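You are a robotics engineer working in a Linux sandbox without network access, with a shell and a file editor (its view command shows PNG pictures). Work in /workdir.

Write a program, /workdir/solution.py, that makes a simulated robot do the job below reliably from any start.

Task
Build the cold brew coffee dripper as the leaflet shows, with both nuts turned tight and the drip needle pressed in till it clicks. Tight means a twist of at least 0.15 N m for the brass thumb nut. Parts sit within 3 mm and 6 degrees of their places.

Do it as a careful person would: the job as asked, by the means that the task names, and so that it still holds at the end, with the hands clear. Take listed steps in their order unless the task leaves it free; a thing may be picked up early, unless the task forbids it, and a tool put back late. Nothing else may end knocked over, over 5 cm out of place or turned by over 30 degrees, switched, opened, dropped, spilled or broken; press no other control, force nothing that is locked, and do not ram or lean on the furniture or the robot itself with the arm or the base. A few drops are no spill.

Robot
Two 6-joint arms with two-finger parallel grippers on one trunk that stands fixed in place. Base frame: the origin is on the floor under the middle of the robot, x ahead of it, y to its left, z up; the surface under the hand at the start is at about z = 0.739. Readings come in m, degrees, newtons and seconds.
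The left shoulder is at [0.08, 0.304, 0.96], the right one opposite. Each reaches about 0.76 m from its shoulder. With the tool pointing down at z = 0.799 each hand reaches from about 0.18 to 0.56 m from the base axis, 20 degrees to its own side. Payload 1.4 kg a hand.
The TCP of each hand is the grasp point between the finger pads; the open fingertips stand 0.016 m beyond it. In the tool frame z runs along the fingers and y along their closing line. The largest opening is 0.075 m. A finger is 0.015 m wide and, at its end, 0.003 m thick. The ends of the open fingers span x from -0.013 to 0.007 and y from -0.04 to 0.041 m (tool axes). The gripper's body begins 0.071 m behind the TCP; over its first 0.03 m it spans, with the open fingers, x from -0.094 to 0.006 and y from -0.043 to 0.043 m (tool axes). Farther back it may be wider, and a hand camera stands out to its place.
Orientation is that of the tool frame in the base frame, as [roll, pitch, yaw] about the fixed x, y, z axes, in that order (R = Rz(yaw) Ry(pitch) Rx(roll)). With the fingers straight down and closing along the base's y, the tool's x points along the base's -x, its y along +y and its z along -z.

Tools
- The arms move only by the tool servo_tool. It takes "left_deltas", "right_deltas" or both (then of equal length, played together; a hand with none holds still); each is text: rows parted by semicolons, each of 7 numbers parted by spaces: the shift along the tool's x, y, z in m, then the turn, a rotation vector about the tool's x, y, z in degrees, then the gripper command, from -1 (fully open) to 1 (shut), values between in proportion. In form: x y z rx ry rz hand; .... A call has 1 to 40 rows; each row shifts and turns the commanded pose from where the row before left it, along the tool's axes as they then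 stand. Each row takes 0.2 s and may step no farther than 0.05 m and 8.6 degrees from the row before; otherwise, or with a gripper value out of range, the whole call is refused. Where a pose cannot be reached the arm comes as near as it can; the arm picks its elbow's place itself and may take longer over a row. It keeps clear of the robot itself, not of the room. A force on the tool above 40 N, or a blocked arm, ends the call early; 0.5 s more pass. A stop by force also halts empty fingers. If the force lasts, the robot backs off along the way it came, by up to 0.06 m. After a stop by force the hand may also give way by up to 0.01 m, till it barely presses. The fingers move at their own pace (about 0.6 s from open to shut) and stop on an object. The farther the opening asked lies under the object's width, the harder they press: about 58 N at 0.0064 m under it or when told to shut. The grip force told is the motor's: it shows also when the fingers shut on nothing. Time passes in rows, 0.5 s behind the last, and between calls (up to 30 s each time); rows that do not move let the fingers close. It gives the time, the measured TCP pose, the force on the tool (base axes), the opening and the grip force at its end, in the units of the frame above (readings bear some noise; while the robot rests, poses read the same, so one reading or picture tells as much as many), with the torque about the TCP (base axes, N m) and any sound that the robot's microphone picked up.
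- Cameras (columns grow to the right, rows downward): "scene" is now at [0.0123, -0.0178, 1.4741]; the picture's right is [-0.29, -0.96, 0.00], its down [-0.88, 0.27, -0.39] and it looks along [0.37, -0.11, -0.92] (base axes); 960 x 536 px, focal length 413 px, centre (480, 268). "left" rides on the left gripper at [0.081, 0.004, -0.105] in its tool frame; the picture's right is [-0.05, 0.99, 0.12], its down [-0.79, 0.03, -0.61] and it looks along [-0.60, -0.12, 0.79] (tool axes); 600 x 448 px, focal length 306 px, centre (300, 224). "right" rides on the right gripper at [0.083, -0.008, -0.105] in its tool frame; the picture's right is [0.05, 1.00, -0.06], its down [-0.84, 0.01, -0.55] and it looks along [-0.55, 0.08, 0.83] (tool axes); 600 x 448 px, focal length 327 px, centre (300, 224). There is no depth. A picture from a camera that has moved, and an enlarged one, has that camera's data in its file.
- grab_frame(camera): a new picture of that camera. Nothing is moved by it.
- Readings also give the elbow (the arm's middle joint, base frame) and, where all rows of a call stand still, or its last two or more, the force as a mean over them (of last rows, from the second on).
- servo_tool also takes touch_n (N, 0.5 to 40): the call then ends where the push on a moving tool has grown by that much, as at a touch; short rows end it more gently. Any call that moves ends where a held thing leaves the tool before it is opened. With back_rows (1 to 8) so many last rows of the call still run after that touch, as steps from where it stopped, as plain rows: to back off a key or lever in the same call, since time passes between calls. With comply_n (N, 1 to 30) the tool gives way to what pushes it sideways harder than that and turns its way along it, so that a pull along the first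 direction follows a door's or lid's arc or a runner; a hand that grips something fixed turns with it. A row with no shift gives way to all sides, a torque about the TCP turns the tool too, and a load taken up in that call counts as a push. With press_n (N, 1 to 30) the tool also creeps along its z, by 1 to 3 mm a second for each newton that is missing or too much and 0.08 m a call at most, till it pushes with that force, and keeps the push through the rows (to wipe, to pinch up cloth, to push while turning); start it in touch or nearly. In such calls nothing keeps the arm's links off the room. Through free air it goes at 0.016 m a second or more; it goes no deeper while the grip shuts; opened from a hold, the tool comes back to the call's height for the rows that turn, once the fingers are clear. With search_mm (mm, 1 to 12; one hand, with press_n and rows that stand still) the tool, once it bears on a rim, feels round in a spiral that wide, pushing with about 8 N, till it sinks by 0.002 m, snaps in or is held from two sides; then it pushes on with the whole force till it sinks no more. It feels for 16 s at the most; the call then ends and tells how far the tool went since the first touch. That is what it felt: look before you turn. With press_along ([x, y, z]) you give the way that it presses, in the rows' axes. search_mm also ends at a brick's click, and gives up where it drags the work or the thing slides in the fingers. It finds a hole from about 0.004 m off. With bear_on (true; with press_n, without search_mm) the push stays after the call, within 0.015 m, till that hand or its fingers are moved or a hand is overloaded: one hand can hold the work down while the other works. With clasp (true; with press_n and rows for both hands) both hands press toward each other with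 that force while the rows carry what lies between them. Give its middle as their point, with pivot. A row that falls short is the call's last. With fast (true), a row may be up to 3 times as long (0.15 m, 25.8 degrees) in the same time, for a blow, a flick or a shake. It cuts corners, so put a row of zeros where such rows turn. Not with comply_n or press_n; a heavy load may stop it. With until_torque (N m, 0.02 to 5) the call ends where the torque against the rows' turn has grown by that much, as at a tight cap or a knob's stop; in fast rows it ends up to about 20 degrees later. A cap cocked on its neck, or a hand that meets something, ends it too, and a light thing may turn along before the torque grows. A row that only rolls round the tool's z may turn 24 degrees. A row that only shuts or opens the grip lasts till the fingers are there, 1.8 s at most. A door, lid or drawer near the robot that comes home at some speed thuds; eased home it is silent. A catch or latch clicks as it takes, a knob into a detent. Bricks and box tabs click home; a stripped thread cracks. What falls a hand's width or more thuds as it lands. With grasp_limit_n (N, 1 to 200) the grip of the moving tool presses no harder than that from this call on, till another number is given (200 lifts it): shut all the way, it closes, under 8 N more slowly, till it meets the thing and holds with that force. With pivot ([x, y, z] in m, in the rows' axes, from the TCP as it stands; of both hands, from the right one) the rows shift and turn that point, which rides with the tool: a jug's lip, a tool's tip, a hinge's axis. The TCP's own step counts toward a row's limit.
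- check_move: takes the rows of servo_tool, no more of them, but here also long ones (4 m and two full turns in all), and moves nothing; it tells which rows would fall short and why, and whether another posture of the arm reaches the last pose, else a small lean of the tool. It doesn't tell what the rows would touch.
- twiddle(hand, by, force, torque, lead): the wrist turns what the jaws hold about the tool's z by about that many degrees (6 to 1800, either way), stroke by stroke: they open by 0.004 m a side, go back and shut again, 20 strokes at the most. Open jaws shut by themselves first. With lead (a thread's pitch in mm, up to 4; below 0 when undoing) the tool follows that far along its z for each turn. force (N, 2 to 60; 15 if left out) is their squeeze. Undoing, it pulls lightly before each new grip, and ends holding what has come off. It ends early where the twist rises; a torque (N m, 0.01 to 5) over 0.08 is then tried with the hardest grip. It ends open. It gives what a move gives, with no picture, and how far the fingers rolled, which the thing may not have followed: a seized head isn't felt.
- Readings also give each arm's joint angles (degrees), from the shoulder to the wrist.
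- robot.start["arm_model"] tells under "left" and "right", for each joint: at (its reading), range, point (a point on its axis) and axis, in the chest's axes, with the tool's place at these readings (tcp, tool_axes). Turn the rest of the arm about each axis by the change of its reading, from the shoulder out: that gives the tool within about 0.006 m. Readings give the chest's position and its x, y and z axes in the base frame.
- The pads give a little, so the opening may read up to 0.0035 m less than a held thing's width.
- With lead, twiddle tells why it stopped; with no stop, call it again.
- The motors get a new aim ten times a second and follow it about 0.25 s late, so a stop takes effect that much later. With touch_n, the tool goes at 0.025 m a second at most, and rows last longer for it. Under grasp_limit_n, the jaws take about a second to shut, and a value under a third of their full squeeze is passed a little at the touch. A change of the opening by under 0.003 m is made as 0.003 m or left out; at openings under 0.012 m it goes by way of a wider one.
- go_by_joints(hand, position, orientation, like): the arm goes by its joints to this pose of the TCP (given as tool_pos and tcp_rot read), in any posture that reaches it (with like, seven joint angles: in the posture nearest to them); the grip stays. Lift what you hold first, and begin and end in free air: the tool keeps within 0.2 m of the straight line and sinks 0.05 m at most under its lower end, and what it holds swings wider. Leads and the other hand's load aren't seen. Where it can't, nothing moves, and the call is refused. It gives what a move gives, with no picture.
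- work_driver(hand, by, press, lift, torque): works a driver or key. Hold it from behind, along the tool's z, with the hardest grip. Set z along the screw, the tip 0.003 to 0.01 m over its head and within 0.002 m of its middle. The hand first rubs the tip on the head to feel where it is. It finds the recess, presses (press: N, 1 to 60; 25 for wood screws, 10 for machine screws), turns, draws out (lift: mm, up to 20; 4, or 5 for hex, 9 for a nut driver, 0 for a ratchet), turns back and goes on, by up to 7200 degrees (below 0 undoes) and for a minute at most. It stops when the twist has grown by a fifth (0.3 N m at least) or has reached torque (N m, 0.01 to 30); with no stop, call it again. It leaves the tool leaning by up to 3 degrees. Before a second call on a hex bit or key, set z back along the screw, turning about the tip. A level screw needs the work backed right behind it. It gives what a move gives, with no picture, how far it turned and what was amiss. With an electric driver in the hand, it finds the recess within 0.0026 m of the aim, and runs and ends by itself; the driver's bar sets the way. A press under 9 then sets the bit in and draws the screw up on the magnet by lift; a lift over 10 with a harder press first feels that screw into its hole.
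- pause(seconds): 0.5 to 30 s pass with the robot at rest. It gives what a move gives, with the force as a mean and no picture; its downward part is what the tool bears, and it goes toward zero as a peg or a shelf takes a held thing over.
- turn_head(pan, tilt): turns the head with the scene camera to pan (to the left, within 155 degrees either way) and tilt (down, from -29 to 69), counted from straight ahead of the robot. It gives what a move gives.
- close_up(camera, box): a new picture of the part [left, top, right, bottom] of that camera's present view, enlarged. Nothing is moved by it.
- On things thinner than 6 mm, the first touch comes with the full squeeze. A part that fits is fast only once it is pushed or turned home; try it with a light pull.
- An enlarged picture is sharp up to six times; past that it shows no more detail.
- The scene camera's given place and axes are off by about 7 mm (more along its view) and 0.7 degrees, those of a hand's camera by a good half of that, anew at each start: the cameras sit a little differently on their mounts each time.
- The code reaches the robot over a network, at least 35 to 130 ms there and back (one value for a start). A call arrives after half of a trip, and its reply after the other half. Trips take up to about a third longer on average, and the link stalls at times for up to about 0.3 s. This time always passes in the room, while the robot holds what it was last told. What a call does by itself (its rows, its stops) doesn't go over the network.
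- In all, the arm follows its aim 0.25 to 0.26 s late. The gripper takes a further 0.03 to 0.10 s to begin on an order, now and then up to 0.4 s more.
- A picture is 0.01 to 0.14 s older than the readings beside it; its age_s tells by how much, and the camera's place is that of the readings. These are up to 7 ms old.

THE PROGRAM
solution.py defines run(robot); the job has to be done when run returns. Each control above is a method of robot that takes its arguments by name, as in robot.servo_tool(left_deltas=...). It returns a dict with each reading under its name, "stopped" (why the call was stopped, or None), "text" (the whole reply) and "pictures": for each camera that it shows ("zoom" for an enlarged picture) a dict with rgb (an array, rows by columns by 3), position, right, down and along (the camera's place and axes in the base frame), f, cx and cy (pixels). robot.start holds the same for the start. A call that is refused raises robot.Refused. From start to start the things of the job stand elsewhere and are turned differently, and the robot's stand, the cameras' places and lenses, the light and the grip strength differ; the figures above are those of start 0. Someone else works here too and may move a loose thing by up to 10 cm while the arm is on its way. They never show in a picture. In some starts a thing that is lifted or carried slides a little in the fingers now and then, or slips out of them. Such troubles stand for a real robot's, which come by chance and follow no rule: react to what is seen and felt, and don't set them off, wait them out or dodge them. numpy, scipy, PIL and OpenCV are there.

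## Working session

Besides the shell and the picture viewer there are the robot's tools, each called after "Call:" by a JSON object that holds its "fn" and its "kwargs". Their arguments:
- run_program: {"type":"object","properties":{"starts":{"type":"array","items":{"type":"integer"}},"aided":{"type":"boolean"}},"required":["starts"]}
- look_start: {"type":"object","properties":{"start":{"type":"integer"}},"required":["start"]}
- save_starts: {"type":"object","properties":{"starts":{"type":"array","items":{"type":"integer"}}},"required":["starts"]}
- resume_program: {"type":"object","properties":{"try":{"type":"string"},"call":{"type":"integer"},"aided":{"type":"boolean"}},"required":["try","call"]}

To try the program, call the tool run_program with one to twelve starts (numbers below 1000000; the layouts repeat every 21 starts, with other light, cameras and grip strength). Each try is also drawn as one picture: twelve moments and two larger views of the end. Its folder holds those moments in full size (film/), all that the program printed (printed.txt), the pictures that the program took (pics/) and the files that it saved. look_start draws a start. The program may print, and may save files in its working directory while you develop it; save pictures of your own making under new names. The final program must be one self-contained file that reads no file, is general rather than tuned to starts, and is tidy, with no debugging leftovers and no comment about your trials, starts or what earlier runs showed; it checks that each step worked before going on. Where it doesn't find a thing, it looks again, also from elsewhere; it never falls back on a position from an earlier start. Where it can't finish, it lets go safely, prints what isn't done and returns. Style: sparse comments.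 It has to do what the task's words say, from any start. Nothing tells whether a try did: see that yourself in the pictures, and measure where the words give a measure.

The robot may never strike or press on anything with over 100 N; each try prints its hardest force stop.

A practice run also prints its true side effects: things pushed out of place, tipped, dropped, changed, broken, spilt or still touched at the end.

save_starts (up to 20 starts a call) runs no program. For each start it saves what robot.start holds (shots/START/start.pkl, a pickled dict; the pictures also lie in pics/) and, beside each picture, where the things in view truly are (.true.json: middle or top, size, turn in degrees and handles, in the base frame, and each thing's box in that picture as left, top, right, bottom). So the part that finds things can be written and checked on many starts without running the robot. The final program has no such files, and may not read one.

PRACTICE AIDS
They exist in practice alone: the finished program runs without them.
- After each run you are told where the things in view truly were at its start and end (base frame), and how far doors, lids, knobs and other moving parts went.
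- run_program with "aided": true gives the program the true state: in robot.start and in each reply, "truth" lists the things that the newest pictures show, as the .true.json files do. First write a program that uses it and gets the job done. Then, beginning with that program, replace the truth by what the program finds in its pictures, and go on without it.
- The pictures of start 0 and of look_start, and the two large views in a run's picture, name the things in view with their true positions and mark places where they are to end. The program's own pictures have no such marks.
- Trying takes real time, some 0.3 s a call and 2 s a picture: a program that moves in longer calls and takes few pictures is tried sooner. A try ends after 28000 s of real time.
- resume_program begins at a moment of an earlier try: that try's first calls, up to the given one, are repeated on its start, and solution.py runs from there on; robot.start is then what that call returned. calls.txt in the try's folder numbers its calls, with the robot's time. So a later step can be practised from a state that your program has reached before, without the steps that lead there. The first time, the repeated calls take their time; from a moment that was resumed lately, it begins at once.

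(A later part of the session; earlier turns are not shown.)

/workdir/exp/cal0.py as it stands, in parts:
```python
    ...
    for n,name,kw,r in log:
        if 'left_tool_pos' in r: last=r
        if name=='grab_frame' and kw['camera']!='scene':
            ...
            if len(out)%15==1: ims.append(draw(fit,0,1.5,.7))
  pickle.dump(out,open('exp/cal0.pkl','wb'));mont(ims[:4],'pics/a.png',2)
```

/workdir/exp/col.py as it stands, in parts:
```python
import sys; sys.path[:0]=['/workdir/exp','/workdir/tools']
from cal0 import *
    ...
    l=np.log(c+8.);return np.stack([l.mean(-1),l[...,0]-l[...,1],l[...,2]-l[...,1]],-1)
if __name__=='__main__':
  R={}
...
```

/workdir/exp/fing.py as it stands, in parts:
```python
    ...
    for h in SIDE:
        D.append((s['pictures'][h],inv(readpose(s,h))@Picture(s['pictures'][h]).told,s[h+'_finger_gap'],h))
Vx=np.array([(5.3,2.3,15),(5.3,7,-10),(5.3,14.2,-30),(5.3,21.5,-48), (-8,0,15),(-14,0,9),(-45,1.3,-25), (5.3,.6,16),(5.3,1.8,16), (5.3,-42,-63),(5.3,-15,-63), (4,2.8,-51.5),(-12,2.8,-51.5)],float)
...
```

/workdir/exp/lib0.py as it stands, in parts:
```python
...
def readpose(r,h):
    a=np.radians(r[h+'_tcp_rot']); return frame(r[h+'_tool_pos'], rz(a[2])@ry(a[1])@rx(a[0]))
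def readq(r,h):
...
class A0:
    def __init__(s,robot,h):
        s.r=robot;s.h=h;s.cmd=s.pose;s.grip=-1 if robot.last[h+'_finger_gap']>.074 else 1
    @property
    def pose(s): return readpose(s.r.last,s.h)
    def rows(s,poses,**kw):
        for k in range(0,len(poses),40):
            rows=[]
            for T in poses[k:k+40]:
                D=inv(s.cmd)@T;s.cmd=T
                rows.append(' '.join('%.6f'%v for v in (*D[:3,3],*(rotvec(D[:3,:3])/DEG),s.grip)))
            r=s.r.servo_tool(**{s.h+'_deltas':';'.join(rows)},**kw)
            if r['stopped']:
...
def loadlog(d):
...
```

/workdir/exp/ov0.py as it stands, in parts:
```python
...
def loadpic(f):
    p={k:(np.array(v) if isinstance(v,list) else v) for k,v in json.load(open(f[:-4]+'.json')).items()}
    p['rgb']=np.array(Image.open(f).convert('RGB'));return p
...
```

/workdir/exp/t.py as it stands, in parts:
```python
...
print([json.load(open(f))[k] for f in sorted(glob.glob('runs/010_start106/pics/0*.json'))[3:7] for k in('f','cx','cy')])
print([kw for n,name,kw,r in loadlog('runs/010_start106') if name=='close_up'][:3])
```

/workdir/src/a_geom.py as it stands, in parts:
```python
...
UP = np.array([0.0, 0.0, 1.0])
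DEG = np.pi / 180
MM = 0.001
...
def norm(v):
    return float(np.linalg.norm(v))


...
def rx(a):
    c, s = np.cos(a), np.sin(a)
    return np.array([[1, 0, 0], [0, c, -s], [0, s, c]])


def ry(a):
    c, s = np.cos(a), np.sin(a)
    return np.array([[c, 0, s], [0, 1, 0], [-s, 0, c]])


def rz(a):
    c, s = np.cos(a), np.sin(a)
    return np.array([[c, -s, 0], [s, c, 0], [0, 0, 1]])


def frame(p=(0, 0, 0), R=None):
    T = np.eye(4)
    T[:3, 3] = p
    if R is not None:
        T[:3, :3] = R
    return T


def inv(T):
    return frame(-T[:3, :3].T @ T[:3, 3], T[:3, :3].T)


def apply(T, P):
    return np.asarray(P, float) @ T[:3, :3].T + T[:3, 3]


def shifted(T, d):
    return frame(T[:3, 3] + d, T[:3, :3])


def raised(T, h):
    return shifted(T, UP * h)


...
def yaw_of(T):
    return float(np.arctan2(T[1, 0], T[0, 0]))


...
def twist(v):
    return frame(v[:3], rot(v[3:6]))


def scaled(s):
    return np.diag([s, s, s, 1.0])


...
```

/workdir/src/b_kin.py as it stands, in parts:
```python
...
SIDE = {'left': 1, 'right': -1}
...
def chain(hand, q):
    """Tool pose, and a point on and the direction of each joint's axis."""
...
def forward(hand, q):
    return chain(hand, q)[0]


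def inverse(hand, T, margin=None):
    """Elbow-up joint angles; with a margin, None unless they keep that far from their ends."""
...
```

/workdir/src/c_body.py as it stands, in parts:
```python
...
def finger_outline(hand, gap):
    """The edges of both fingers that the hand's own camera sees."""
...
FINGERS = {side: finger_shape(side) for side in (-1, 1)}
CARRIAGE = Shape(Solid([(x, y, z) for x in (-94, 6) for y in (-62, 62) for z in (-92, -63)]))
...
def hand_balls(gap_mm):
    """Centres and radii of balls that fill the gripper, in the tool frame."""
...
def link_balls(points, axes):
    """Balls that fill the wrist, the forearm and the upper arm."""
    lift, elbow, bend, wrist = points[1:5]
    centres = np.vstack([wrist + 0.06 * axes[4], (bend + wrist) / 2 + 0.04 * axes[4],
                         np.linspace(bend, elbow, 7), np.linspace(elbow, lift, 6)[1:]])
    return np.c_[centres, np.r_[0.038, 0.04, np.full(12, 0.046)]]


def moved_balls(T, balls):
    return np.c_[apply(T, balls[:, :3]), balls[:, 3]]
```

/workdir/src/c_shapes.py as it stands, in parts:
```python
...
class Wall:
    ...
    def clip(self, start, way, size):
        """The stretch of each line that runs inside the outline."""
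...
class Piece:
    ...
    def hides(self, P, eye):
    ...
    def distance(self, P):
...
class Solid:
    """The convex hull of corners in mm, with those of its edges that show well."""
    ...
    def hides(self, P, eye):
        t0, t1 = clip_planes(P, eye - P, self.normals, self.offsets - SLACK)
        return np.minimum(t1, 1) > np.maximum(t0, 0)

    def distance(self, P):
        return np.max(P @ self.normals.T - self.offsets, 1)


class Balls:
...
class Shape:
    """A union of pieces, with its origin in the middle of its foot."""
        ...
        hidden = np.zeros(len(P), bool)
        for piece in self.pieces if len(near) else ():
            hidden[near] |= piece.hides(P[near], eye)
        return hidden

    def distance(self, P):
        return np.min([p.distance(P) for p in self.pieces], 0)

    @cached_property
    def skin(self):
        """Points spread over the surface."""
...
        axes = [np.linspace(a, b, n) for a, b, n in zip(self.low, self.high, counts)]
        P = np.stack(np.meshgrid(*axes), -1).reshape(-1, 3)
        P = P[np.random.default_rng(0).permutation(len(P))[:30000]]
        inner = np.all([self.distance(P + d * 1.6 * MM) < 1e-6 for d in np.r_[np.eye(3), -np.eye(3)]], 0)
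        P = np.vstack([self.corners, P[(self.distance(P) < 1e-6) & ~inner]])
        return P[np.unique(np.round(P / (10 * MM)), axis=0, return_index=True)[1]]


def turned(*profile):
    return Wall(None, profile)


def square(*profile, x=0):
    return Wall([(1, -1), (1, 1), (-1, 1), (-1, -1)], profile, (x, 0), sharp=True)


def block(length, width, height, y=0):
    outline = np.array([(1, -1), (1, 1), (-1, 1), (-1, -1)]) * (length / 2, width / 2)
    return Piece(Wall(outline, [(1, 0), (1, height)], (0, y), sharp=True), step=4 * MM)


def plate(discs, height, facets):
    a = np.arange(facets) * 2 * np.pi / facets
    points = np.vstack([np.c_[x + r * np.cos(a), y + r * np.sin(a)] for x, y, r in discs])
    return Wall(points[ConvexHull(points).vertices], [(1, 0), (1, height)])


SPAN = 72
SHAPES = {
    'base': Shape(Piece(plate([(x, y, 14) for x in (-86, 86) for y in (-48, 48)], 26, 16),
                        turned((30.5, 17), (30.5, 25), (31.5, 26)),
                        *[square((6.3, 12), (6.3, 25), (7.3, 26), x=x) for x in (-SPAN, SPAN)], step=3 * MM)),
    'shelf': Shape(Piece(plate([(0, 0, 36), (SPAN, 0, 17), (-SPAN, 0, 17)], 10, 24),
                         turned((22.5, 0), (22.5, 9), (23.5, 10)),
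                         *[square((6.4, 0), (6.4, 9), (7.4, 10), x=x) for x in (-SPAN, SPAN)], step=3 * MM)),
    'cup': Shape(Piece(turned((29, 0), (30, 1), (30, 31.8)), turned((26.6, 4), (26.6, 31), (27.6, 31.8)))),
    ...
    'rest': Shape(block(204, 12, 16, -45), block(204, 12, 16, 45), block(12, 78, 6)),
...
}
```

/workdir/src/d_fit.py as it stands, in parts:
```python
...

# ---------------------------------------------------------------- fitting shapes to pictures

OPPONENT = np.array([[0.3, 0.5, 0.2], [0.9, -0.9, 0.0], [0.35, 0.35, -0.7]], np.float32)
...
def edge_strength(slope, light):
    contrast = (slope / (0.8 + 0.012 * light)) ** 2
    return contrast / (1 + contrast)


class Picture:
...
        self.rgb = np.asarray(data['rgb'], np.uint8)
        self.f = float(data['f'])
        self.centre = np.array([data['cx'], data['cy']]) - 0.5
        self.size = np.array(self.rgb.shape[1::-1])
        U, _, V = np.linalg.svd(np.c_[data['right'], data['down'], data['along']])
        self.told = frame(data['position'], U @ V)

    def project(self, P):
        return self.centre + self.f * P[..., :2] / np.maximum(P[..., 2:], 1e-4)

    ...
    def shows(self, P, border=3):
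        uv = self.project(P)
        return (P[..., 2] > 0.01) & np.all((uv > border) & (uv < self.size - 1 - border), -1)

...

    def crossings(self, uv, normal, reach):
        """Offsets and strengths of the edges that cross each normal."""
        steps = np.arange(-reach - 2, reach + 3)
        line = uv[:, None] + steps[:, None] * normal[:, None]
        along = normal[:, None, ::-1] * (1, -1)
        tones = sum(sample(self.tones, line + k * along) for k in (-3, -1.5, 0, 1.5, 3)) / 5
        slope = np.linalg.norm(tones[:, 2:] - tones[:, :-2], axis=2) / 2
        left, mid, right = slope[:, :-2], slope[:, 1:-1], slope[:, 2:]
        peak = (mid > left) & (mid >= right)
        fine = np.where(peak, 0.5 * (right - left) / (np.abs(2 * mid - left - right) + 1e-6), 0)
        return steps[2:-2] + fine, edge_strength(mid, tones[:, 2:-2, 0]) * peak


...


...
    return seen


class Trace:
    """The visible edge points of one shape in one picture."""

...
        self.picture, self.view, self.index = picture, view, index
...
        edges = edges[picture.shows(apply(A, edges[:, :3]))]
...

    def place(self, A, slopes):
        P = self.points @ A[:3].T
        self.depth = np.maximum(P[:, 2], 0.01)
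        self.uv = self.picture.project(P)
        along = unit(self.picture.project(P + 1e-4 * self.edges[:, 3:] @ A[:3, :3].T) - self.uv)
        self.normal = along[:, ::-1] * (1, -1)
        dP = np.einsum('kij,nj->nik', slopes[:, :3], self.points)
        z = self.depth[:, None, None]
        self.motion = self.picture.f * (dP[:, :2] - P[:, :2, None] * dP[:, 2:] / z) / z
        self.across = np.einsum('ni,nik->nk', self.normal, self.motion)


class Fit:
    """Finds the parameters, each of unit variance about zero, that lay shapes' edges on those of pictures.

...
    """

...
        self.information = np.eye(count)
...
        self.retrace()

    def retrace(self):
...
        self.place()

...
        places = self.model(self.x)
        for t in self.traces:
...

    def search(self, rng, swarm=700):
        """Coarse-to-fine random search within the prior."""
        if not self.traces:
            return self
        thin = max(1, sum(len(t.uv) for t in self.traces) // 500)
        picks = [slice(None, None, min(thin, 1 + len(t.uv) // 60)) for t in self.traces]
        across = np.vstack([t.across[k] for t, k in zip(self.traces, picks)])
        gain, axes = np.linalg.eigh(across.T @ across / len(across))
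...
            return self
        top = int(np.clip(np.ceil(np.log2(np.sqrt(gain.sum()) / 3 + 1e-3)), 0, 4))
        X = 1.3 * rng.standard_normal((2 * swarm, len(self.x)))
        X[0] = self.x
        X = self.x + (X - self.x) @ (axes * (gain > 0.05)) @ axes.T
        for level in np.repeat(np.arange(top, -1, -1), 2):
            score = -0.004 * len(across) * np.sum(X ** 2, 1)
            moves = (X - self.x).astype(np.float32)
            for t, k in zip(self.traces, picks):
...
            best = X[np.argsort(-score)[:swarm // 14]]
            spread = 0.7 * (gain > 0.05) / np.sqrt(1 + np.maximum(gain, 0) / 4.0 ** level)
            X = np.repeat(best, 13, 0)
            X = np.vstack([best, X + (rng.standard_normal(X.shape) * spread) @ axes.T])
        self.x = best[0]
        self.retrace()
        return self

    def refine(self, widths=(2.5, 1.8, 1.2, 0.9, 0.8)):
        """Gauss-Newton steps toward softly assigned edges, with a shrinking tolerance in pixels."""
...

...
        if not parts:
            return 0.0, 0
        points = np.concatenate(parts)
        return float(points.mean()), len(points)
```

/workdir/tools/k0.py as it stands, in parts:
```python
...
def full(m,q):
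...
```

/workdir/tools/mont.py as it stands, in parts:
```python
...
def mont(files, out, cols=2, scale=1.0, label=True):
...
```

```bash
cd /workdir && python - <<'E'
s=open('src/c_shapes.py').read()
if "'leaflet'" not in s:
    s=s[:s.rindex('}')]+"""    'leaflet': Shape(Solid([(x, y, z) for x, z in ((0, 0), (152, 264), (170, 0)) for y in (-215, 215)],
                           [((0, -215, 0), (0, 215, 0), 60)] + [((0, y, 0), (152, y, 264), 40) for y in (-215, 215)])),
}
"""
    s=s.replace("counts = np.ceil((self.high - self.low) / (1.5 * MM)).astype(int) + 1","counts = np.minimum(np.ceil((self.high - self.low) / (1.5 * MM)).astype(int) + 1, 70)")
open('src/c_shapes.py','w').write(s)
s=open('src/d_fit.py').read()
a=s.index('class Trace:');b=s.index('    def place(self, A, slopes)')
s=s[:a]+'''def stitch(tiles):
    """One picture out of enlarged parts of the same view."""
    f = tiles[0]['f']
    scales = [f / t['f'] for t in tiles]
    corners = [-k * np.array([t['cx'], t['cy']]) for t, k in zip(tiles, scales)]
    origin = np.min(corners, 0)
    ends = [c - origin + k * np.array(t['rgb'].shape[1::-1]) for t, k, c in zip(tiles, scales, corners)]
    rgb = np.zeros((*np.max(ends, 0).astype(int)[::-1], 3), np.uint8)
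    for t, k, corner in zip(tiles, scales, corners):
        cv2.warpAffine(np.asarray(t['rgb'], np.uint8), np.c_[k * np.eye(2), corner - origin], rgb.shape[1::-1],
                       rgb, cv2.INTER_CUBIC, cv2.BORDER_TRANSPARENT)
    return dict(tiles[0], rgb=rgb, cx=-origin[0], cy=-origin[1])


def unhidden(P, blockers):
    """Which points the camera sees past the blockers, each a shape and the transform from the camera into it."""
    seen = np.ones(len(P), bool)
    for shape, back in blockers:
        if seen.any():
            seen[seen] = ~shape.hides(apply(back, P[seen]), back[:3, 3])
    return seen


class Trace:
    """The visible edge points of one shape in one picture."""

    def __init__(self, picture, view, index, shape, A, blockers):
        self.picture, self.view, self.index = picture, view, index
        edges = shape.edges(np.linalg.inv(A)[:3, 3])
        edges = edges[picture.shows(apply(A, edges[:, :3]))]
        self.edges = edges[unhidden(apply(A, edges[:, :3]), blockers)]
        self.points = np.c_[self.edges[:, :3], np.ones(len(self.edges))]
        self.support = np.zeros(len(self.edges))

'''+s[b:]
a=s.index('    views holds');b=s.index('    def search(')
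s=s[:a]+'''    views holds each picture with its blockers; model(x) gives for each the shapes' transforms into its camera.
    """

    def __init__(self, views, shapes, model, count):
        self.views, self.shapes, self.model, self.x = views, shapes, model, np.zeros(count)
        self.information = np.eye(count)
        self.slopes = (np.array([model(0.01 * e) for e in np.eye(count)]) - model(self.x)) * 100
        self.retrace()

    def retrace(self):
        self.traces = []
        for v, ((picture, blockers), places) in enumerate(zip(self.views, self.model(self.x))):
            blockers = list(zip(self.shapes, np.linalg.inv(places))) + blockers
            traces = [Trace(picture, v, k, shape, places[k], blockers) for k, shape in enumerate(self.shapes)]
            self.traces += [t for t in traces if len(t.edges) > 3]
        self.place()

    def place(self):
        places = self.model(self.x)
        for t in self.traces:
            t.place(places[t.view, t.index], self.slopes[:, t.view, t.index])

'''+s[b:]
s=s.replace('''    def __init__(self, data):
        self.rgb''','''    def __init__(self, data, camera=None):
        self.camera = camera
        self.rgb''')
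s=s.replace('''        self._tones = self._pyramid = None
''','')
a=s.index('    @property\n    def tones');b=s.index('    def crossings')
s=s[:a]+'''    @cached_property
    def tones(self):
        return cv2.GaussianBlur(cv2.transform(self.rgb.astype(np.float32), OPPONENT), (0, 0), 0.6)

    @cached_property
    def hues(self):
        """Logarithms of brightness, redness and blueness at half size."""
        small = cv2.pyrDown(self.rgb).astype(np.float32)
        return cv2.transform(np.log(small + 8), np.array([[1 / 3, 1 / 3, 1 / 3], [1, -1, 0], [0, -1, 1]]))

    @cached_property
    def pyramid(self):
        """Edge strength in eight directions, max-pooled to five resolutions."""
        gx = cv2.Sobel(self.tones, -1, 1, 0, scale=0.125)
        gy = cv2.Sobel(self.tones, -1, 0, 1, scale=0.125)
        add = np.ones((1, 3))
        a = cv2.GaussianBlur(cv2.transform(gx * gx - gy * gy, add), (0, 0), 1.0)
        b = cv2.GaussianBlur(cv2.transform(2 * gx * gy, add), (0, 0), 1.0)
        power, angle = cv2.cartToPolar(a, b)
        crest = power / (cv2.dilate(power, np.ones((3, 3))) + 1e-6)
        strength = edge_strength(0.7 * np.sqrt(power), cv2.blur(self.tones[..., 0], (7, 7))) * crest
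        layers, levels = [], []
        for k in range(8):
            off = np.abs(np.abs(angle - np.float32(k * np.pi / 4)) - np.float32(np.pi))
            layers.append((255 * strength * np.clip((off - 2.1) / 0.5, 0, 1)).astype(np.uint8))
        for _ in range(5):
            levels.append(np.array([cv2.GaussianBlur(m, (3, 3), 0.7) for m in layers]))
            layers = [cv2.dilate(m, np.ones((3, 3)))[::2, ::2] for m in layers]
        return levels

    def strength(self, uv, normal, level):
        """Edge strength, from 0 to 1, across the normals at these pixels."""
        maps = self.pyramid[level]
        way = np.round(np.arctan2(normal[..., 1], normal[..., 0]) * 8 / np.pi).astype(int) % 8
        cell = (uv / 2 ** level + 0.5).astype(np.int32)
        u, v = np.clip(cell[..., 0], 0, maps.shape[2] - 1), np.clip(cell[..., 1], 0, maps.shape[1] - 1)
        return maps[way, v, u] * np.float32(1 / 255)

'''+s[b:]
a=s.index('            moves = (X - self.x)');b=s.index('            best = X[np.argsort')
s=s[:a]+'''            moves = (X - self.x).astype(np.float32)
            for t, k in zip(self.traces, picks):
                uv = np.tensordot(moves, t.motion[k].astype(np.float32), (1, 2)) + t.uv[k].astype(np.float32)
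                score += t.picture.strength(uv, t.normal[k], level).sum(1)
'''+s[b:]
s=s.replace('''        top = int(np.clip(''','''        if gain.sum() < 1.5:
            return self
        top = int(np.clip(''')
s=s.replace('''    def support(self, index, view=None):
        """How much of a shape's visible outline lies on edges, and how many points that is of."""
        parts = [t.support for t in self.traces if t.index == index and view in (None, t.view)]''','''    def support(self, index=None, view=None):
        """How much of the visible outline lies on edges, and how many points that is of."""
        parts = [t.support for t in self.traces if index in (None, t.index) and view in (None, t.view)]''')
open('src/d_fit.py','w').write(s)
E
cat > src/e_world.py <<'E'
from d_fit import *


# ---------------------------------------------------------------- what is believed about the robot and the things

def spread(aside, up, tilt, turn):
    """Standard deviations of a pose, from mm and degrees."""
    return np.array([aside * MM, aside * MM, up * MM, tilt * DEG, tilt * DEG, turn * DEG])


class Belief:
    """One Gaussian over everything that is known only roughly."""

    def __init__(self):
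        self.x, self.P = np.zeros(0), np.zeros((0, 0))

    def add(self, sigma, mean=0.0):
        k = len(self.x) + np.arange(len(sigma))
        self.x, self.P = np.r_[self.x, np.full(len(k), mean)], np.pad(self.P, (0, len(k)))
        self.loosen(k, sigma)
        return k

    def loosen(self, k, sigma):
        self.P[k, k] += np.square(sigma)

    def fade(self, k, sigma, keep=0.0):
        self.x[k] *= keep
        self.P[k] *= keep
        self.P[:, k] *= keep
        self.loosen(k, np.sqrt(1 - keep ** 2) * sigma)

    def factor(self, k):
        """L such that x + L z, with z of unit variance, has the right spread in the entries k."""
        k = k[np.diag(self.P)[k] > 1e-14]
        sigma = np.sqrt(np.diag(self.P)[k])
        gain, axes = np.linalg.eigh(self.P[np.ix_(k, k)] / np.outer(sigma, sigma))
        live = gain > 1e-8
        return self.P[:, k] / sigma @ axes[:, live] / np.sqrt(gain[live])

    def update(self, L, z, covariance):
        self.x = self.x + L @ z
        P = self.P - L @ (np.eye(len(z)) - covariance) @ L.T
        self.P = (P + P.T) / 2


class Limb:
    """An arm's readings and how its true pose differs from them."""

    PLAY = np.array([0.12, 0.15, 0.15, 0.3, 0.3, 0.3]) * DEG

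    def __init__(self, belief, name, start):
        self.belief, self.name = belief, name
        self.offsets = belief.add(np.array([1.5, 1.5, 1.5, 3, 3, 3]) * DEG)
        self.sag = belief.add(np.array([0, 2, 2, 4, 4, 0]) * DEG)
        self.play = belief.add(self.PLAY)
        self.entries = np.r_[self.offsets, self.sag, self.play]
        self.q = None
        self.take_readings(start)
        self.mount = inv(self.read) @ Picture(start['pictures'][name]).told

    def take_readings(self, reply):
        roll, pitch, yaw = np.radians(reply[self.name + '_tcp_rot'])
        self.read = frame(reply[self.name + '_tool_pos'], rz(yaw) @ ry(pitch) @ rx(roll))
        self.gap = float(reply[self.name + '_finger_gap'])
        q = inverse(self.name, self.read)
        if self.q is not None:
            self.belief.fade(self.play, self.PLAY, np.exp(-np.abs(q - self.q).sum() / 2.5))
        self.q, self.levers = q, self.levers_at(q)

    def levers_at(self, q):
        T, points, axes = chain(self.name, q)
        arm = apply(T, (-0.044, 0, -0.11)) - points
        return axes[:, 1] * arm[:, 0] - axes[:, 0] * arm[:, 1]

    def error(self, levers, x):
        return x[self.offsets] + x[self.play] + x[self.sag] * levers

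    def angles(self, x=None):
        return self.q + self.error(self.levers, self.belief.x if x is None else x)

    def pose(self, x=None):
        return forward(self.name, self.angles(x))

    def angles_to_read(self, q):
        return q - self.error(self.levers_at(q), self.belief.x)

    def balls(self, q=None, gap=None):
        T, points, axes = chain(self.name, self.angles() if q is None else q)
        gap = self.gap if gap is None else gap
        return np.vstack([moved_balls(T, hand_balls(round(gap / MM))), moved_balls(T, self.camera_balls),
                          link_balls(points, axes)])

    @cached_property
    def camera_balls(self):
        return camera_balls(self.mount)

    def blockers(self, own_camera):
        T = self.pose()
        shapes = [(FINGERS[side], T @ frame((0, side * self.gap / 2, 0))) for side in FINGERS] + [(CARRIAGE, T)]
        if not own_camera:
            shapes.append((Shape(Balls(self.balls()[len(hand_balls(0)) - 5:] + (0, 0, 0, 0.004))), np.eye(4)))
        return shapes


class Thing:
    """Lies on the table, rests on another thing or is held by an arm; local is None while it is lost."""

    def __init__(self, world, kind):
        self.world, self.kind, self.shape = world, kind, SHAPES[kind]
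        self.own = world.belief.add(np.zeros(6))
        self.parent = self.local = None
        self.pivot = np.eye(4)
        self.seated = False

    def put(self, parent, local, sigma, pivot=np.eye(4)):
        """On another thing, local is given at nominal size. The spread applies about the pivot."""
        self.parent, self.local, self.pivot = parent, local, pivot
        self.world.belief.fade(self.own, sigma)

    def lay(self, T, sigma):
        """Has it lie by itself at this pose; the spread applies in level axes."""
        self.put(None, raised(T, -self.world.table), sigma, frame(R=T[:3, :3].T))

    def loosen(self, sigma):
        self.world.belief.loosen(self.own, sigma)

    def pose(self, x=None):
        x = self.world.belief.x if x is None else x
        local = self.local
        if isinstance(self.parent, Thing):
            local = frame(local[:3, 3] * x[SCALE], local[:3, :3])
        under = self.parent.pose(x) if self.parent else frame((0, 0, x[TABLE]))
        return under @ local @ self.pivot @ twist(x[self.own]) @ inv(self.pivot)

    def place(self, x=None):
        """Like pose, with the size in it."""
        return self.pose(x) @ scaled(self.world.size_of(self.kind, x))

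    @property
    def entries(self):
        return np.r_[self.own, self.parent.entries if self.parent else TABLE]

    @property
    def position(self):
        return self.pose()[:3, 3]

    @property
    def middle(self):
        return apply(self.place(), self.shape.middle)

    @property
    def corners(self):
        return apply(self.place(), self.shape.corners)

    @property
    def held(self):
        return isinstance(self.parent, Limb)


SCALE, TABLE = 0, 1
KINDS = ['base', 'cup', 'beaker', 'funnel', 'long', 'long', 'shelf', 'shelf', 'amber', 'filter', 'dish', 'short',
         'short', 'nut', 'nut', 'flask', 'needle', 'lid', 'rack', 'rest', 'leaflet']
TRUNK = Shape(Solid([(x, y, z) for x in (-200, 155) for y in (-400, 400) for z in (0, 905)]))
JITTER = spread(0.15, 0.3, 0.01, 0.05)


class World:
    def __init__(self, start, limb=Limb):
        self.belief = Belief()
        self.belief.add([0.05], 1.0)
        self.belief.add([0.008], 0.741)
        self.mounts = {'scene': self.belief.add(spread(4.5, 10, 0.45, 0.45))}
        self.mounts.update({name: self.belief.add(spread(2.5, 5.6, 0.25, 0.25)) for name in SIDE})
        self.arms = {name: limb(self.belief, name, start) for name in SIDE}
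        self.things = [Thing(self, kind) for kind in KINDS]
        self.rng = np.random.default_rng(0)

    @property
    def scale(self):
        return self.belief.x[SCALE]

    @property
    def table(self):
        return self.belief.x[TABLE]

    def size_of(self, kind, x=None):
        return 1.0 if kind == 'leaflet' else (self.belief.x if x is None else x)[SCALE]

    def all(self, *kinds):
        return [t for t in self.things if t.kind in kinds]

    def one(self, kind):
        return self.all(kind)[0]

    def known(self, but=()):
        return [t for t in self.things if t.local is not None and t not in but]

    def camera(self, picture, x=None):
        x = self.belief.x if x is None else x
        T = picture.told @ twist(x[self.mounts[picture.camera]])
        arm = self.arms.get(picture.camera)
        return arm.pose(x) @ inv(arm.read) @ T if arm else T

    def blockers(self, picture, but=()):
        shapes = [(t.shape, t.place()) for t in self.known(but)]
        for arm in self.arms.values():
            shapes += arm.blockers(arm.name == picture.camera)
        C = self.camera(picture)
        return [(shape, np.linalg.inv(A) @ C) for shape, A in shapes]

    def fit(self, pictures, things):
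        """Fits the things to the pictures; the belief stays as it is till the fit is accepted."""
        cameras = [p.camera for p in pictures]
        entries = [[SCALE]] + [t.entries for t in things] + [self.mounts[c] for c in cameras]
        entries += [self.arms[c].entries for c in cameras if c in self.arms]
        L = self.belief.factor(np.unique(np.concatenate(entries)))
        mean, count = self.belief.x.copy(), L.shape[1]

        def model(z):
            x = mean + L @ z[:count]
            places = np.array([t.place(x) for t in things]) @ scaled(1 + 0.003 * z[count])
            jitters = z[count + 1:].reshape(-1, 6) * JITTER
            return np.array([inv(self.camera(p, x) @ twist(j)) @ places for p, j in zip(pictures, jitters)])

        views = [(p, self.blockers(p, things)) for p in pictures]
        fit = Fit(views, [t.shape for t in things], model, count + 1 + 6 * len(pictures))
        fit.factor = L
        return fit.search(self.rng).refine()

    def outcome(self, fit):
        return self.belief.x + fit.factor @ fit.x[:fit.factor.shape[1]]

    def accept(self, fit):
        count = fit.factor.shape[1]
        self.belief.update(fit.factor, fit.x[:count], np.linalg.inv(fit.information)[:count, :count])

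    def fit_fingers(self, picture):
        """Finds how a hand's camera sits from the fingers in its picture."""
        arm, mount = self.arms[picture.camera], self.mounts[picture.camera]
        L, mean = self.belief.factor(mount), self.belief.x.copy()

        def model(z):
            seat = inv(arm.read) @ picture.told @ twist((mean + L @ z[:6])[mount])
            return np.array([[inv(seat @ twist(z[6:] * spread(0.3, 0.3, 0.1, 0.1)))]])

        fits = [Fit([(picture, [])], [finger_outline(arm.name, arm.gap)], model, 12).search(self.rng).refine((3, 2, 1.5, 1))
                for _ in range(2)]
        fit = max(fits, key=Fit.support)
        fit.factor = L
        if fit.support()[0] > 0.6:
            self.accept(fit)
            arm.mount = inv(arm.read) @ picture.told @ twist(self.belief.x[mount])
            return True
        return False
E
cat > src/f_find.py <<'E'
from e_world import *


# ---------------------------------------------------------------- finding things

WORK_AREA = np.array([(0.16, -0.85), (0.86, 0.85)])
SYMMETRY = {'base': np.pi, 'shelf': np.pi, 'rack': np.pi, 'rest': np.pi, 'long': np.pi / 2, 'short': np.pi / 2,
            'leaflet': 2 * np.pi}
# Brightness, redness and blueness against the table, as differences of logarithms, and how far they stray.
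WALNUT = ((-0.8, 0.18, -0.12), (0.35, 0.08, 0.16))
BRASS = ((-0.5, 0.14, -0.55), (0.35, 0.09, 0.22))
PINE = ((-0.2, 0.05, -0.02), (0.35, 0.08, 0.14))
HUES = {
    'base': ((-0.8, -0.15, 0.27), (0.3, 0.08, 0.13)), 'dish': ((-1.3, -0.11, 0.2), (0.5, 0.11, 0.18)),
    'cup': ((-0.7, 0.12, -0.15), (0.6, 0.09, 0.16)), 'beaker': ((0.0, -0.11, 0.07), (0.2, 0.05, 0.09)),
    'funnel': ((-0.15, -0.11, 0.2), (0.5, 0.07, 0.11)), 'filter': ((-0.2, -0.1, 0.2), (0.3, 0.07, 0.11)),
    'amber': ((-0.44, 0.27, -0.38), (0.28, 0.11, 0.24)), 'flask': ((-0.23, -0.25, 0.3), (0.25, 0.1, 0.15)),
    'shelf': ((-0.66, 0.16, -0.02), (0.25, 0.07, 0.12)), 'lid': ((-0.6, 0.17, -0.04), (0.3, 0.08, 0.13)),
    'leaflet': ((0.1, -0.11, 0.16), (0.4, 0.07, 0.11)),
    'long': WALNUT, 'short': WALNUT, 'nut': BRASS, 'needle': BRASS, 'rack': PINE, 'rest': PINE,
}
TABLE_STRAY = (0.3, 0.035, 0.06)
# Nominal height of the foot over the table in the rack or on the rest.
STORED = {'long': 5 * MM, 'short': 18 * MM, 'needle': 4 * MM, 'shelf': 16 * MM}
SLOT = 46 * MM


def grid_over(area, step):
    x, y = np.meshgrid(*[np.arange(a, b + step / 2, step) for a, b in np.transpose(area)])
    return np.c_[x.ravel(), y.ravel(), np.zeros(x.size)]


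def around(p, reach):
    return np.array([p[:2] - reach, p[:2] + reach])


def evenly(rows, count):
    return rows[np.linspace(0, len(rows) - 1, min(count, len(rows))).astype(int)]


def turns(stance, period, step):
    return [frame(R=rz(a)) @ stance for a in np.linspace(0, period, int(np.ceil(period / step)), endpoint=False)]


class Finder:
    """Searches one picture for things on the table."""

    def __init__(self, world, picture):
        self.world, self.picture, self.maps = world, picture, {}
        P = apply(inv(world.camera(picture)), grid_over([(0.2, -0.55), (0.7, 0.5)], 0.015) + UP * world.table)
        P = P[picture.shows(P)]
        P = P[unhidden(P, world.blockers(picture))]
        hues = self.lookup(picture.hues, P) if len(P) > 10 else picture.hues.reshape(-1, 3)
        self.ground = np.median(hues, 0)
        self.bare = self.density((0, 0, 0), TABLE_STRAY)

    def lookup(self, image, P):
        cell = (self.picture.project(P) / 2 + 0.5).astype(np.int32)
        return image[np.clip(cell[..., 1], 0, image.shape[0] - 1), np.clip(cell[..., 0], 0, image.shape[1] - 1)]

    def density(self, hue, stray):
        off = cv2.transform(self.picture.hues, np.c_[np.eye(3), -self.ground - hue] / np.array(stray)[:, None])
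        return np.exp(cv2.transform(off * off, np.full((1, 3), -0.5)))

    def likeness(self, kind):
        if kind not in self.maps:
            own = self.density(*HUES[kind])
            self.maps[kind] = own / (own + 3 * self.bare + 0.03)
        return self.maps[kind]

    def tint(self, thing, x=None):
        """How much of a thing's visible part has its colour."""
        inside = thing.shape.middle + 0.9 * (evenly(thing.shape.skin, 150) - thing.shape.middle)
        P = apply(inv(self.world.camera(self.picture, x)) @ thing.place(x), inside)
        P = P[self.picture.shows(P)]
        P = P[unhidden(P, self.world.blockers(self.picture, [thing]))]
        return float(self.lookup(self.likeness(thing.kind), P).mean()) if len(P) else 0.0

    def candidates(self, thing, stances, area, step):
        """Poses at which colours and edges roughly agree with the thing, the best first."""
        world, picture, shape = self.world, self.picture, thing.shape
        C = world.camera(picture)
        back, size = inv(C), scaled(world.size_of(thing.kind))
        blockers, likeness = world.blockers(picture, [thing]), self.likeness(thing.kind)
        spots = grid_over(area, step) + UP * world.table
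        probes = evenly(shape.middle + 0.85 * (shape.skin - shape.middle), 15)
        least = 0.0 if HUES[thing.kind] is PINE else 0.25
        seen = apply(back, spots).astype(np.float32)
        rows = []
        for s, stance in enumerate(stances):
            offsets = (apply(stance @ size, probes) @ back[:3, :3].T).astype(np.float32)
            k = np.flatnonzero(picture.shows(seen + back[:3, :3] @ stance[:3, 3]))
            k = k[self.lookup(likeness, seen[k, None] + offsets[2::5]).mean(1) >= 0.8 * least]
            tint = self.lookup(likeness, seen[k, None] + offsets).mean(1)
            rows.append(np.c_[k, np.full(len(k), s), tint][tint >= least])
        rows = np.vstack(rows)
        rows = rows[np.argsort(-rows[:, 2])[:12000]]
        k, s = rows[:, :2].astype(int).T
        cells = np.unique(np.c_[s, np.round(spots[k, :2] / 0.12)], axis=0, return_inverse=True)[1].ravel()
        scores = 0.25 * rows[:, 2]
        for cell in np.unique(cells):
            members = np.flatnonzero(cells == cell)
            stance, at = stances[s[members[0]]] @ size, seen[k[members]]
            eye = apply(np.linalg.inv(shifted(stance, spots[k[members]].mean(0))), C[:3, 3])
            edges = evenly(shape.edges(eye), 170)
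            edges = edges[~shape.hides(edges[:, :3], eye)]
            offsets = apply(stance, edges[:, :3]) @ back[:3, :3].T
            P = at.mean(0) + offsets
            along = picture.project(P + 1e-4 * edges[:, 3:] @ (back @ stance)[:3, :3].T) - picture.project(P)
            level = int(np.clip(np.round(np.log2(0.6 * step * picture.f / at[0, 2])), 0, 4))
            P = at[:, None] + offsets.astype(np.float32)
            strength = picture.strength(picture.project(P), along[:, ::-1] * (1, -1), level)
            scores[members] += np.sum(strength * picture.shows(P), 1) / max(len(edges), 1)
        middles = spots[k] + np.array([apply(T @ size, shape.middle) for T in stances])[s]
        for other in world.known([thing]):
            if other.kind not in ('rack', 'rest') and HUES[thing.kind] is not PINE:
                inside = apply(np.linalg.inv(other.place()), middles)
                near = np.linalg.norm(inside - other.shape.middle, axis=1) < other.shape.reach
                near[near] = other.shape.pieces[0].distance(inside[near]) < 6 * MM
                scores[near | (np.linalg.norm((middles - other.middle)[:, :2], axis=1) < 0.02)] = -1
        scores[~unhidden(apply(back, middles), blockers[len(world.known([thing])):])] -= 0.2
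        while len(scores) and scores.max() > 0:
            best = np.argmax(scores)
            yield shifted(stances[s[best]], spots[k[best]])
            scores[np.linalg.norm(middles - middles[best], axis=1) < 2.5 * step] = -1

    def upright(self, kind, height=0.0):
        stance = frame(UP * height * self.world.scale)
        if kind == 'leaflet':
            return [frame(R=rz(a)) for a in np.arange(-30, 31, 3) * DEG]
        return turns(stance, SYMMETRY[kind], 7 * MM / (SHAPES[kind].radius + 0.015)) if kind in SYMMETRY else [stance]

    def rate(self, thing, T, sigma):
        """Lays the thing there and fits it; gives a mark and the fit."""
        thing.lay(T, sigma)
        fit = self.world.fit([self.picture], [thing])
        support, count = fit.support()
        tint = 0.6 if HUES[thing.kind] is PINE else self.tint(thing, self.world.outcome(fit))
        fit.marks = support, count, tint
        return support * count / (count + 6) + 0.5 * min(tint, 0.7), fit

    def find(self, thing, stances, area=WORK_AREA, tries=3, least=0.68, step=4 * MM):
        """Lays the thing where the picture shows it best, or has it lost."""
        sigma = spread(0.6 * step / MM, 0.1, 2 * (thing.kind == 'needle'), 4 * (len(stances) > 1))
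        thing.local = None
        poses = [T for _, T in zip(range(tries), self.candidates(thing, stances, area, step))]
        rated = [(*self.rate(thing, T, sigma), T) for T in poses]
        mark, fit, T = max(rated, key=lambda r: r[0], default=(0, None, None))
        note('find', thing.kind, *['%.2f (%.2f %d %.2f) %s' % (m, *f.marks, (P[:2, 3] * 1000).round()) for m, f, P in rated])  # DEV
        if mark < least:
            thing.local = None
            return False
        thing.lay(T, sigma)
        self.world.accept(fit)
        return True

    def find_base(self):
        """The base also tells the size of all parts."""
        world, base = self.world, self.world.one('base')
        return self.find(base, self.upright('base'), step=8 * MM) and world.accept(world.fit([self.picture], [base])) is None

    def find_rack(self):
        world, rack = self.world, self.world.one('rack')
        posts = [t for t in world.all('long', 'short') if t.local is not None and t.position[2] > world.table + 2 * MM]
        if len(posts) < 2:
            return False
        spots = np.array([t.position for t in posts]) * (1, 1, 0)
        way = np.linalg.svd(spots - spots.mean(0))[2][0]
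        stances = [frame(R=rz(np.arctan2(way[1], way[0]) + a * DEG)) for a in (-1, 1)]
        return self.find(rack, stances, around(spots.mean(0), 0.05), least=0.6)

    def find_rest(self):
        shelves = [t for t in self.world.all('shelf') if t.local is not None and t.position[2] > self.world.table + 5 * MM]
        if not shelves:
            return False
        stances = [frame(R=rz(yaw_of(shelves[0].pose()) + a * DEG)) for a in range(60, 121, 4)]
        area = around(np.mean([t.position for t in shelves], 0), 0.03 if len(shelves) == 2 else 0.08)
        return self.find(self.world.one('rest'), stances, area, least=0.55)

    def find_lost(self):
        """Looks for every lost thing, standing upright."""
        world = self.world
        for kind in ('base', 'shelf', 'long', 'short', 'rack', 'rest', 'needle', 'lid', 'dish', 'cup', 'funnel',
                     'amber', 'flask', 'filter', 'nut', 'beaker'):
            for thing in world.all(kind):
                if thing.local is not None:
                    continue
                if kind in ('base', 'rack', 'rest'):
                    getattr(self, 'find_' + kind)()
                elif kind == 'needle':
                    if world.one('rack').local is not None:
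                        self.find(thing, self.upright(kind, STORED[kind]), around(world.one('rack').position, 0.12), step=2 * MM)
                else:
                    any(self.find(thing, self.upright(kind, h)) for h in dict.fromkeys([STORED.get(kind, 0), 0]))
E
cat >> src/a_geom.py <<'E'


def note(*a):  # DEV
    import dev  # DEV
    dev.note(*a)  # DEV
E
cat > src/dev.py <<'E'
import sys, time, numpy as np
np.set_printoptions(precision=2,suppress=True,linewidth=220)
OUT=None;STAMP=lambda:''
def note(*a):
    global OUT
    if OUT is None: OUT=open('say.txt','w')
    print(STAMP(),*[('%.4g'%x if isinstance(x,float) else x) for x in a],file=OUT,flush=True)
E
cat > exp/det.py <<'E'
import sys; sys.path[:0]=['/workdir/exp','/workdir/tools']
from cal0 import *
from col import K,L
from f_find import *
import dev
def survey(d,verbose=True):
    dev.OUT=sys.stdout if verbose else open('/dev/null','w')
    log=loadlog(d);start=log[0][3]
    for h in SIDE: start['pictures'][h]=loadpic(f'{d}/pics/000_{h}.png')
    w=World(start)
    for h in SIDE: w.fit_fingers(Picture(start['pictures'][h],h))
    tiles=[]
    for n,name,kw,r in log:
        if 'left_tool_pos' in r and not tiles:
            for a in w.arms.values(): a.take_readings(r)
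        if name=='close_up': tiles.append(loadpic(r['file']))
    p=Picture(stitch(tiles[:6]),'scene');t0=time.time()
    F=Finder(w,p);F.find_lost();F.find(w.one('leaflet'),F.upright('leaflet'),step=10*MM,least=.4)
    print(d,'s %.3f table %.4f t %.1f'%(w.scale,w.table,time.time()-t0))
    return w,p
def overlay(w,p,k=1):
    im=cv2.resize(p.rgb,None,fx=k,fy=k,interpolation=cv2.INTER_AREA);B=inv(w.camera(p));bl=w.blockers(p)
    for t in w.known():
        A=B@t.place();tr=Trace(p,0,0,t.shape,A,bl)
        for u in (p.project(apply(A,tr.edges[:,:3]))+.5)*k: cv2.circle(im,tuple(u.astype(int).tolist()),0,(0,255,0),-1)
    return im
if __name__=='__main__':
    mont([overlay(*survey(d),.62) for d in sys.argv[1:]],'pics/a.png',1)
E
python exp/det.py runs/010_start105 runs/010_start106
```

```text
 find base 1.16 (0.82 544 0.91) [344. -90.] 0.64 (0.29 552 0.89) [720. 766.] 0.70 (0.35 556 0.89) [568. 782.]
 find shelf 1.14 (0.80 437 0.90) [ 408. -266.] 1.14 (0.80 435 0.91) [ 424. -366.] 1.14 (0.80 435 0.91) [ 412. -366.]
 find shelf 1.14 (0.80 435 0.91) [ 424. -370.] 1.14 (0.80 435 0.91) [ 412. -366.] 1.14 (0.80 435 0.90) [ 424. -358.]
 find long 1.19 (0.87 246 0.90) [600. 162.] 1.19 (0.87 246 0.91) [572. 194.] 1.19 (0.86 246 0.90) [588. 158.]
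 find long 1.20 (0.87 246 0.91) [576. 198.] 1.19 (0.86 246 0.91) [564. 190.] 1.04 (0.70 246 0.90) [580. 154.]
 find short 1.20 (0.87 296 0.89) [652.  94.] 1.21 (0.87 297 0.86) [624. 126.] 0.46 (0.86 7 0.00) [644. 174.]
 find short 1.20 (0.87 296 0.89) [652.  94.] 0.00 (0.00 0 0.00) [644. 174.] 0.46 (0.64 15 0.00) [620. 210.]
 find rack 1.03 (0.75 189 0.60) [599. 163.] 0.85 (0.57 188 0.60) [591. 155.] 0.87 (0.58 191 0.60) [607. 151.]
 find rest 1.00 (0.72 216 0.60) [ 420. -338.] 0.99 (0.71 214 0.60) [ 408. -334.] 0.99 (0.71 218 0.60) [ 432. -334.]
 find needle 1.09 (0.80 137 0.64) [544. 230.] 0.00 (0.00 0 0.00) [602. 216.] 0.00 (0.00 0 0.00) [630. 180.]
 find lid 1.16 (0.83 262 0.91) [292. 318.] 0.93 (0.61 262 0.66) [376. 242.] 0.98 (0.65 263 0.71) [356. 158.]
 find dish 1.18 (0.85 327 0.95) [ 276. -606.] 0.71 (0.36 324 0.92) [292. 694.] 0.73 (0.38 325 0.92) [420. 642.]
 find cup 1.13 (0.79 362 0.92) [368. 238.] 0.87 (0.53 365 0.87) [348. 154.] 0.79 (0.45 363 0.71) [352. 226.]
 find funnel 1.25 (0.91 358 0.88) [600. -46.] 1.25 (0.91 358 0.86) [588. -46.] 0.88 (0.54 365 0.78) [528. -10.]
 find amber 1.05 (0.71 734 0.94) [336. 150.] 1.05 (0.71 734 0.93) [348. 154.] 1.05 (0.70 734 0.93) [328. 142.]
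 find flask 1.02 (0.67 1076 0.92) [516. -10.] 1.02 (0.67 1076 0.92) [504. -10.] 0.85 (0.50 1074 0.89) [528. -10.]
 find filter 1.16 (0.84 191 0.73) [ 244. -314.] 0.77 (0.52 198 0.53) [720. -90.] 0.85 (0.66 202 0.42) [ 724. -178.]
 find nut 1.08 (0.77 120 0.87) [ 384. -530.] 1.13 (0.82 118 0.90) [ 580. -466.] 0.68 (0.90 18 0.00) [696. 142.]
 find nut 1.08 (0.77 120 0.84) [ 384. -530.] 0.68 (0.89 19 0.00) [696. 142.] 0.67 (0.91 17 0.00) [724. 106.]
 find beaker 1.00 (0.65 698 0.83) [ 512. -194.] 0.84 (0.49 698 0.81) [772. -38.] 1.00 (0.65 698 0.84) [ 524. -198.]
 find leaflet 1.23 (0.95 130 0.64) [ 690. -130.] 1.04 (0.73 109 0.76) [ 830. -120.] 1.26 (0.97 126 0.67) [ 660. -140.]
runs/010_start105 s 0.931 table 0.7424 t 8.8
 find base 1.14 (0.79 595 0.95) [456.  78.] 0.74 (0.40 546 0.76) [744. 830.] 0.82 (0.48 557 0.81) [720. 822.]
 find shelf 1.11 (0.77 435 0.88) [496. -78.] 1.11 (0.77 435 0.90) [ 508. -202.] 1.11 (0.77 435 0.89) [484. -82.]
 find shelf 1.11 (0.77 435 0.88) [496. -82.] 1.11 (0.77 435 0.88) [484. -82.] 1.11 (0.77 435 0.88) [504. -74.]
 find long 1.16 (0.83 243 0.85) [584. 394.] 1.16 (0.83 242 0.86) [596. 346.] 1.16 (0.83 243 0.84) [572. 386.]
 find long 1.16 (0.83 242 0.86) [592. 342.] 0.30 (0.31 119 0.00) [592. 402.] 1.16 (0.83 243 0.85) [580. 334.]
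 find short 1.18 (0.84 302 0.91) [620. 246.] 1.17 (0.83 297 0.89) [604. 294.] 0.00 (0.00 0 0.00) [624. 422.]
 find short 1.17 (0.83 297 0.89) [604. 294.] 0.00 (0.00 0 0.00) [624. 422.] 0.57 (0.64 45 0.00) [632. 430.]
 find rack 0.99 (0.71 196 0.60) [587. 339.] 0.84 (0.55 176 0.60) [583. 351.] 0.79 (0.51 195 0.60) [595. 315.]
 find rest 0.72 (0.43 214 0.60) [ 500. -136.] 0.66 (0.36 246 0.60) [ 492. -152.] 0.73 (0.44 212 0.60) [ 512. -136.]
 find needle 1.12 (0.86 136 0.60) [564. 436.] 1.17 (0.86 136 0.70) [568. 440.] 1.14 (0.84 137 0.67) [574. 444.]
 find lid 1.15 (0.81 262 0.94) [ 360. -218.] 0.87 (0.59 261 0.60) [272. 166.] 0.84 (0.52 261 0.68) [260. 158.]
 find dish 1.12 (0.78 333 0.93) [464. 350.] 1.12 (0.78 333 0.93) [456. 342.] 1.12 (0.78 333 0.93) [464. 334.]
 find cup 1.16 (0.82 365 0.92) [264. 158.] 0.77 (0.49 359 0.58) [ 508. -350.] 1.16 (0.82 365 0.92) [256. 150.]
 find funnel 0.83 (0.49 370 0.95) [ 844. -130.] 0.80 (0.45 366 0.83) [844. 218.] 0.75 (0.40 361 0.86) [724. 222.]
 find amber 0.93 (0.58 734 0.96) [ 484. -334.] 0.93 (0.58 734 0.96) [ 476. -326.] 0.93 (0.58 734 0.96) [ 492. -342.]
 find flask 0.99 (0.65 1024 0.89) [680. 518.] 0.99 (0.65 1024 0.89) [672. 510.] 0.99 (0.65 1024 0.89) [688. 526.]
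 find filter 1.12 (0.80 200 0.75) [452. 470.] 0.85 (0.52 204 0.88) [732. 142.] 0.88 (0.55 206 0.89) [728. 210.]
 find nut 1.02 (0.70 122 0.94) [ 504. -278.] 1.04 (0.73 118 0.93) [656. -82.] 0.99 (0.68 117 0.84) [ 776. -118.]
 find nut 1.01 (0.70 122 0.94) [ 504. -278.] 0.99 (0.67 117 0.84) [ 776. -118.] 0.62 (0.96 11 0.00) [684. 334.]
 find beaker 0.84 (0.49 698 0.92) [304. 462.] 0.75 (0.40 698 0.74) [756. 134.] 0.75 (0.41 698 0.72) [772. 134.]
 find leaflet 1.19 (0.89 111 0.73) [730.  50.] 1.12 (0.83 80 0.82) [850.  60.] 1.08 (0.78 81 0.86) [850.  30.]
runs/010_start106 s 1.062 table 0.7498 t 7.4
```

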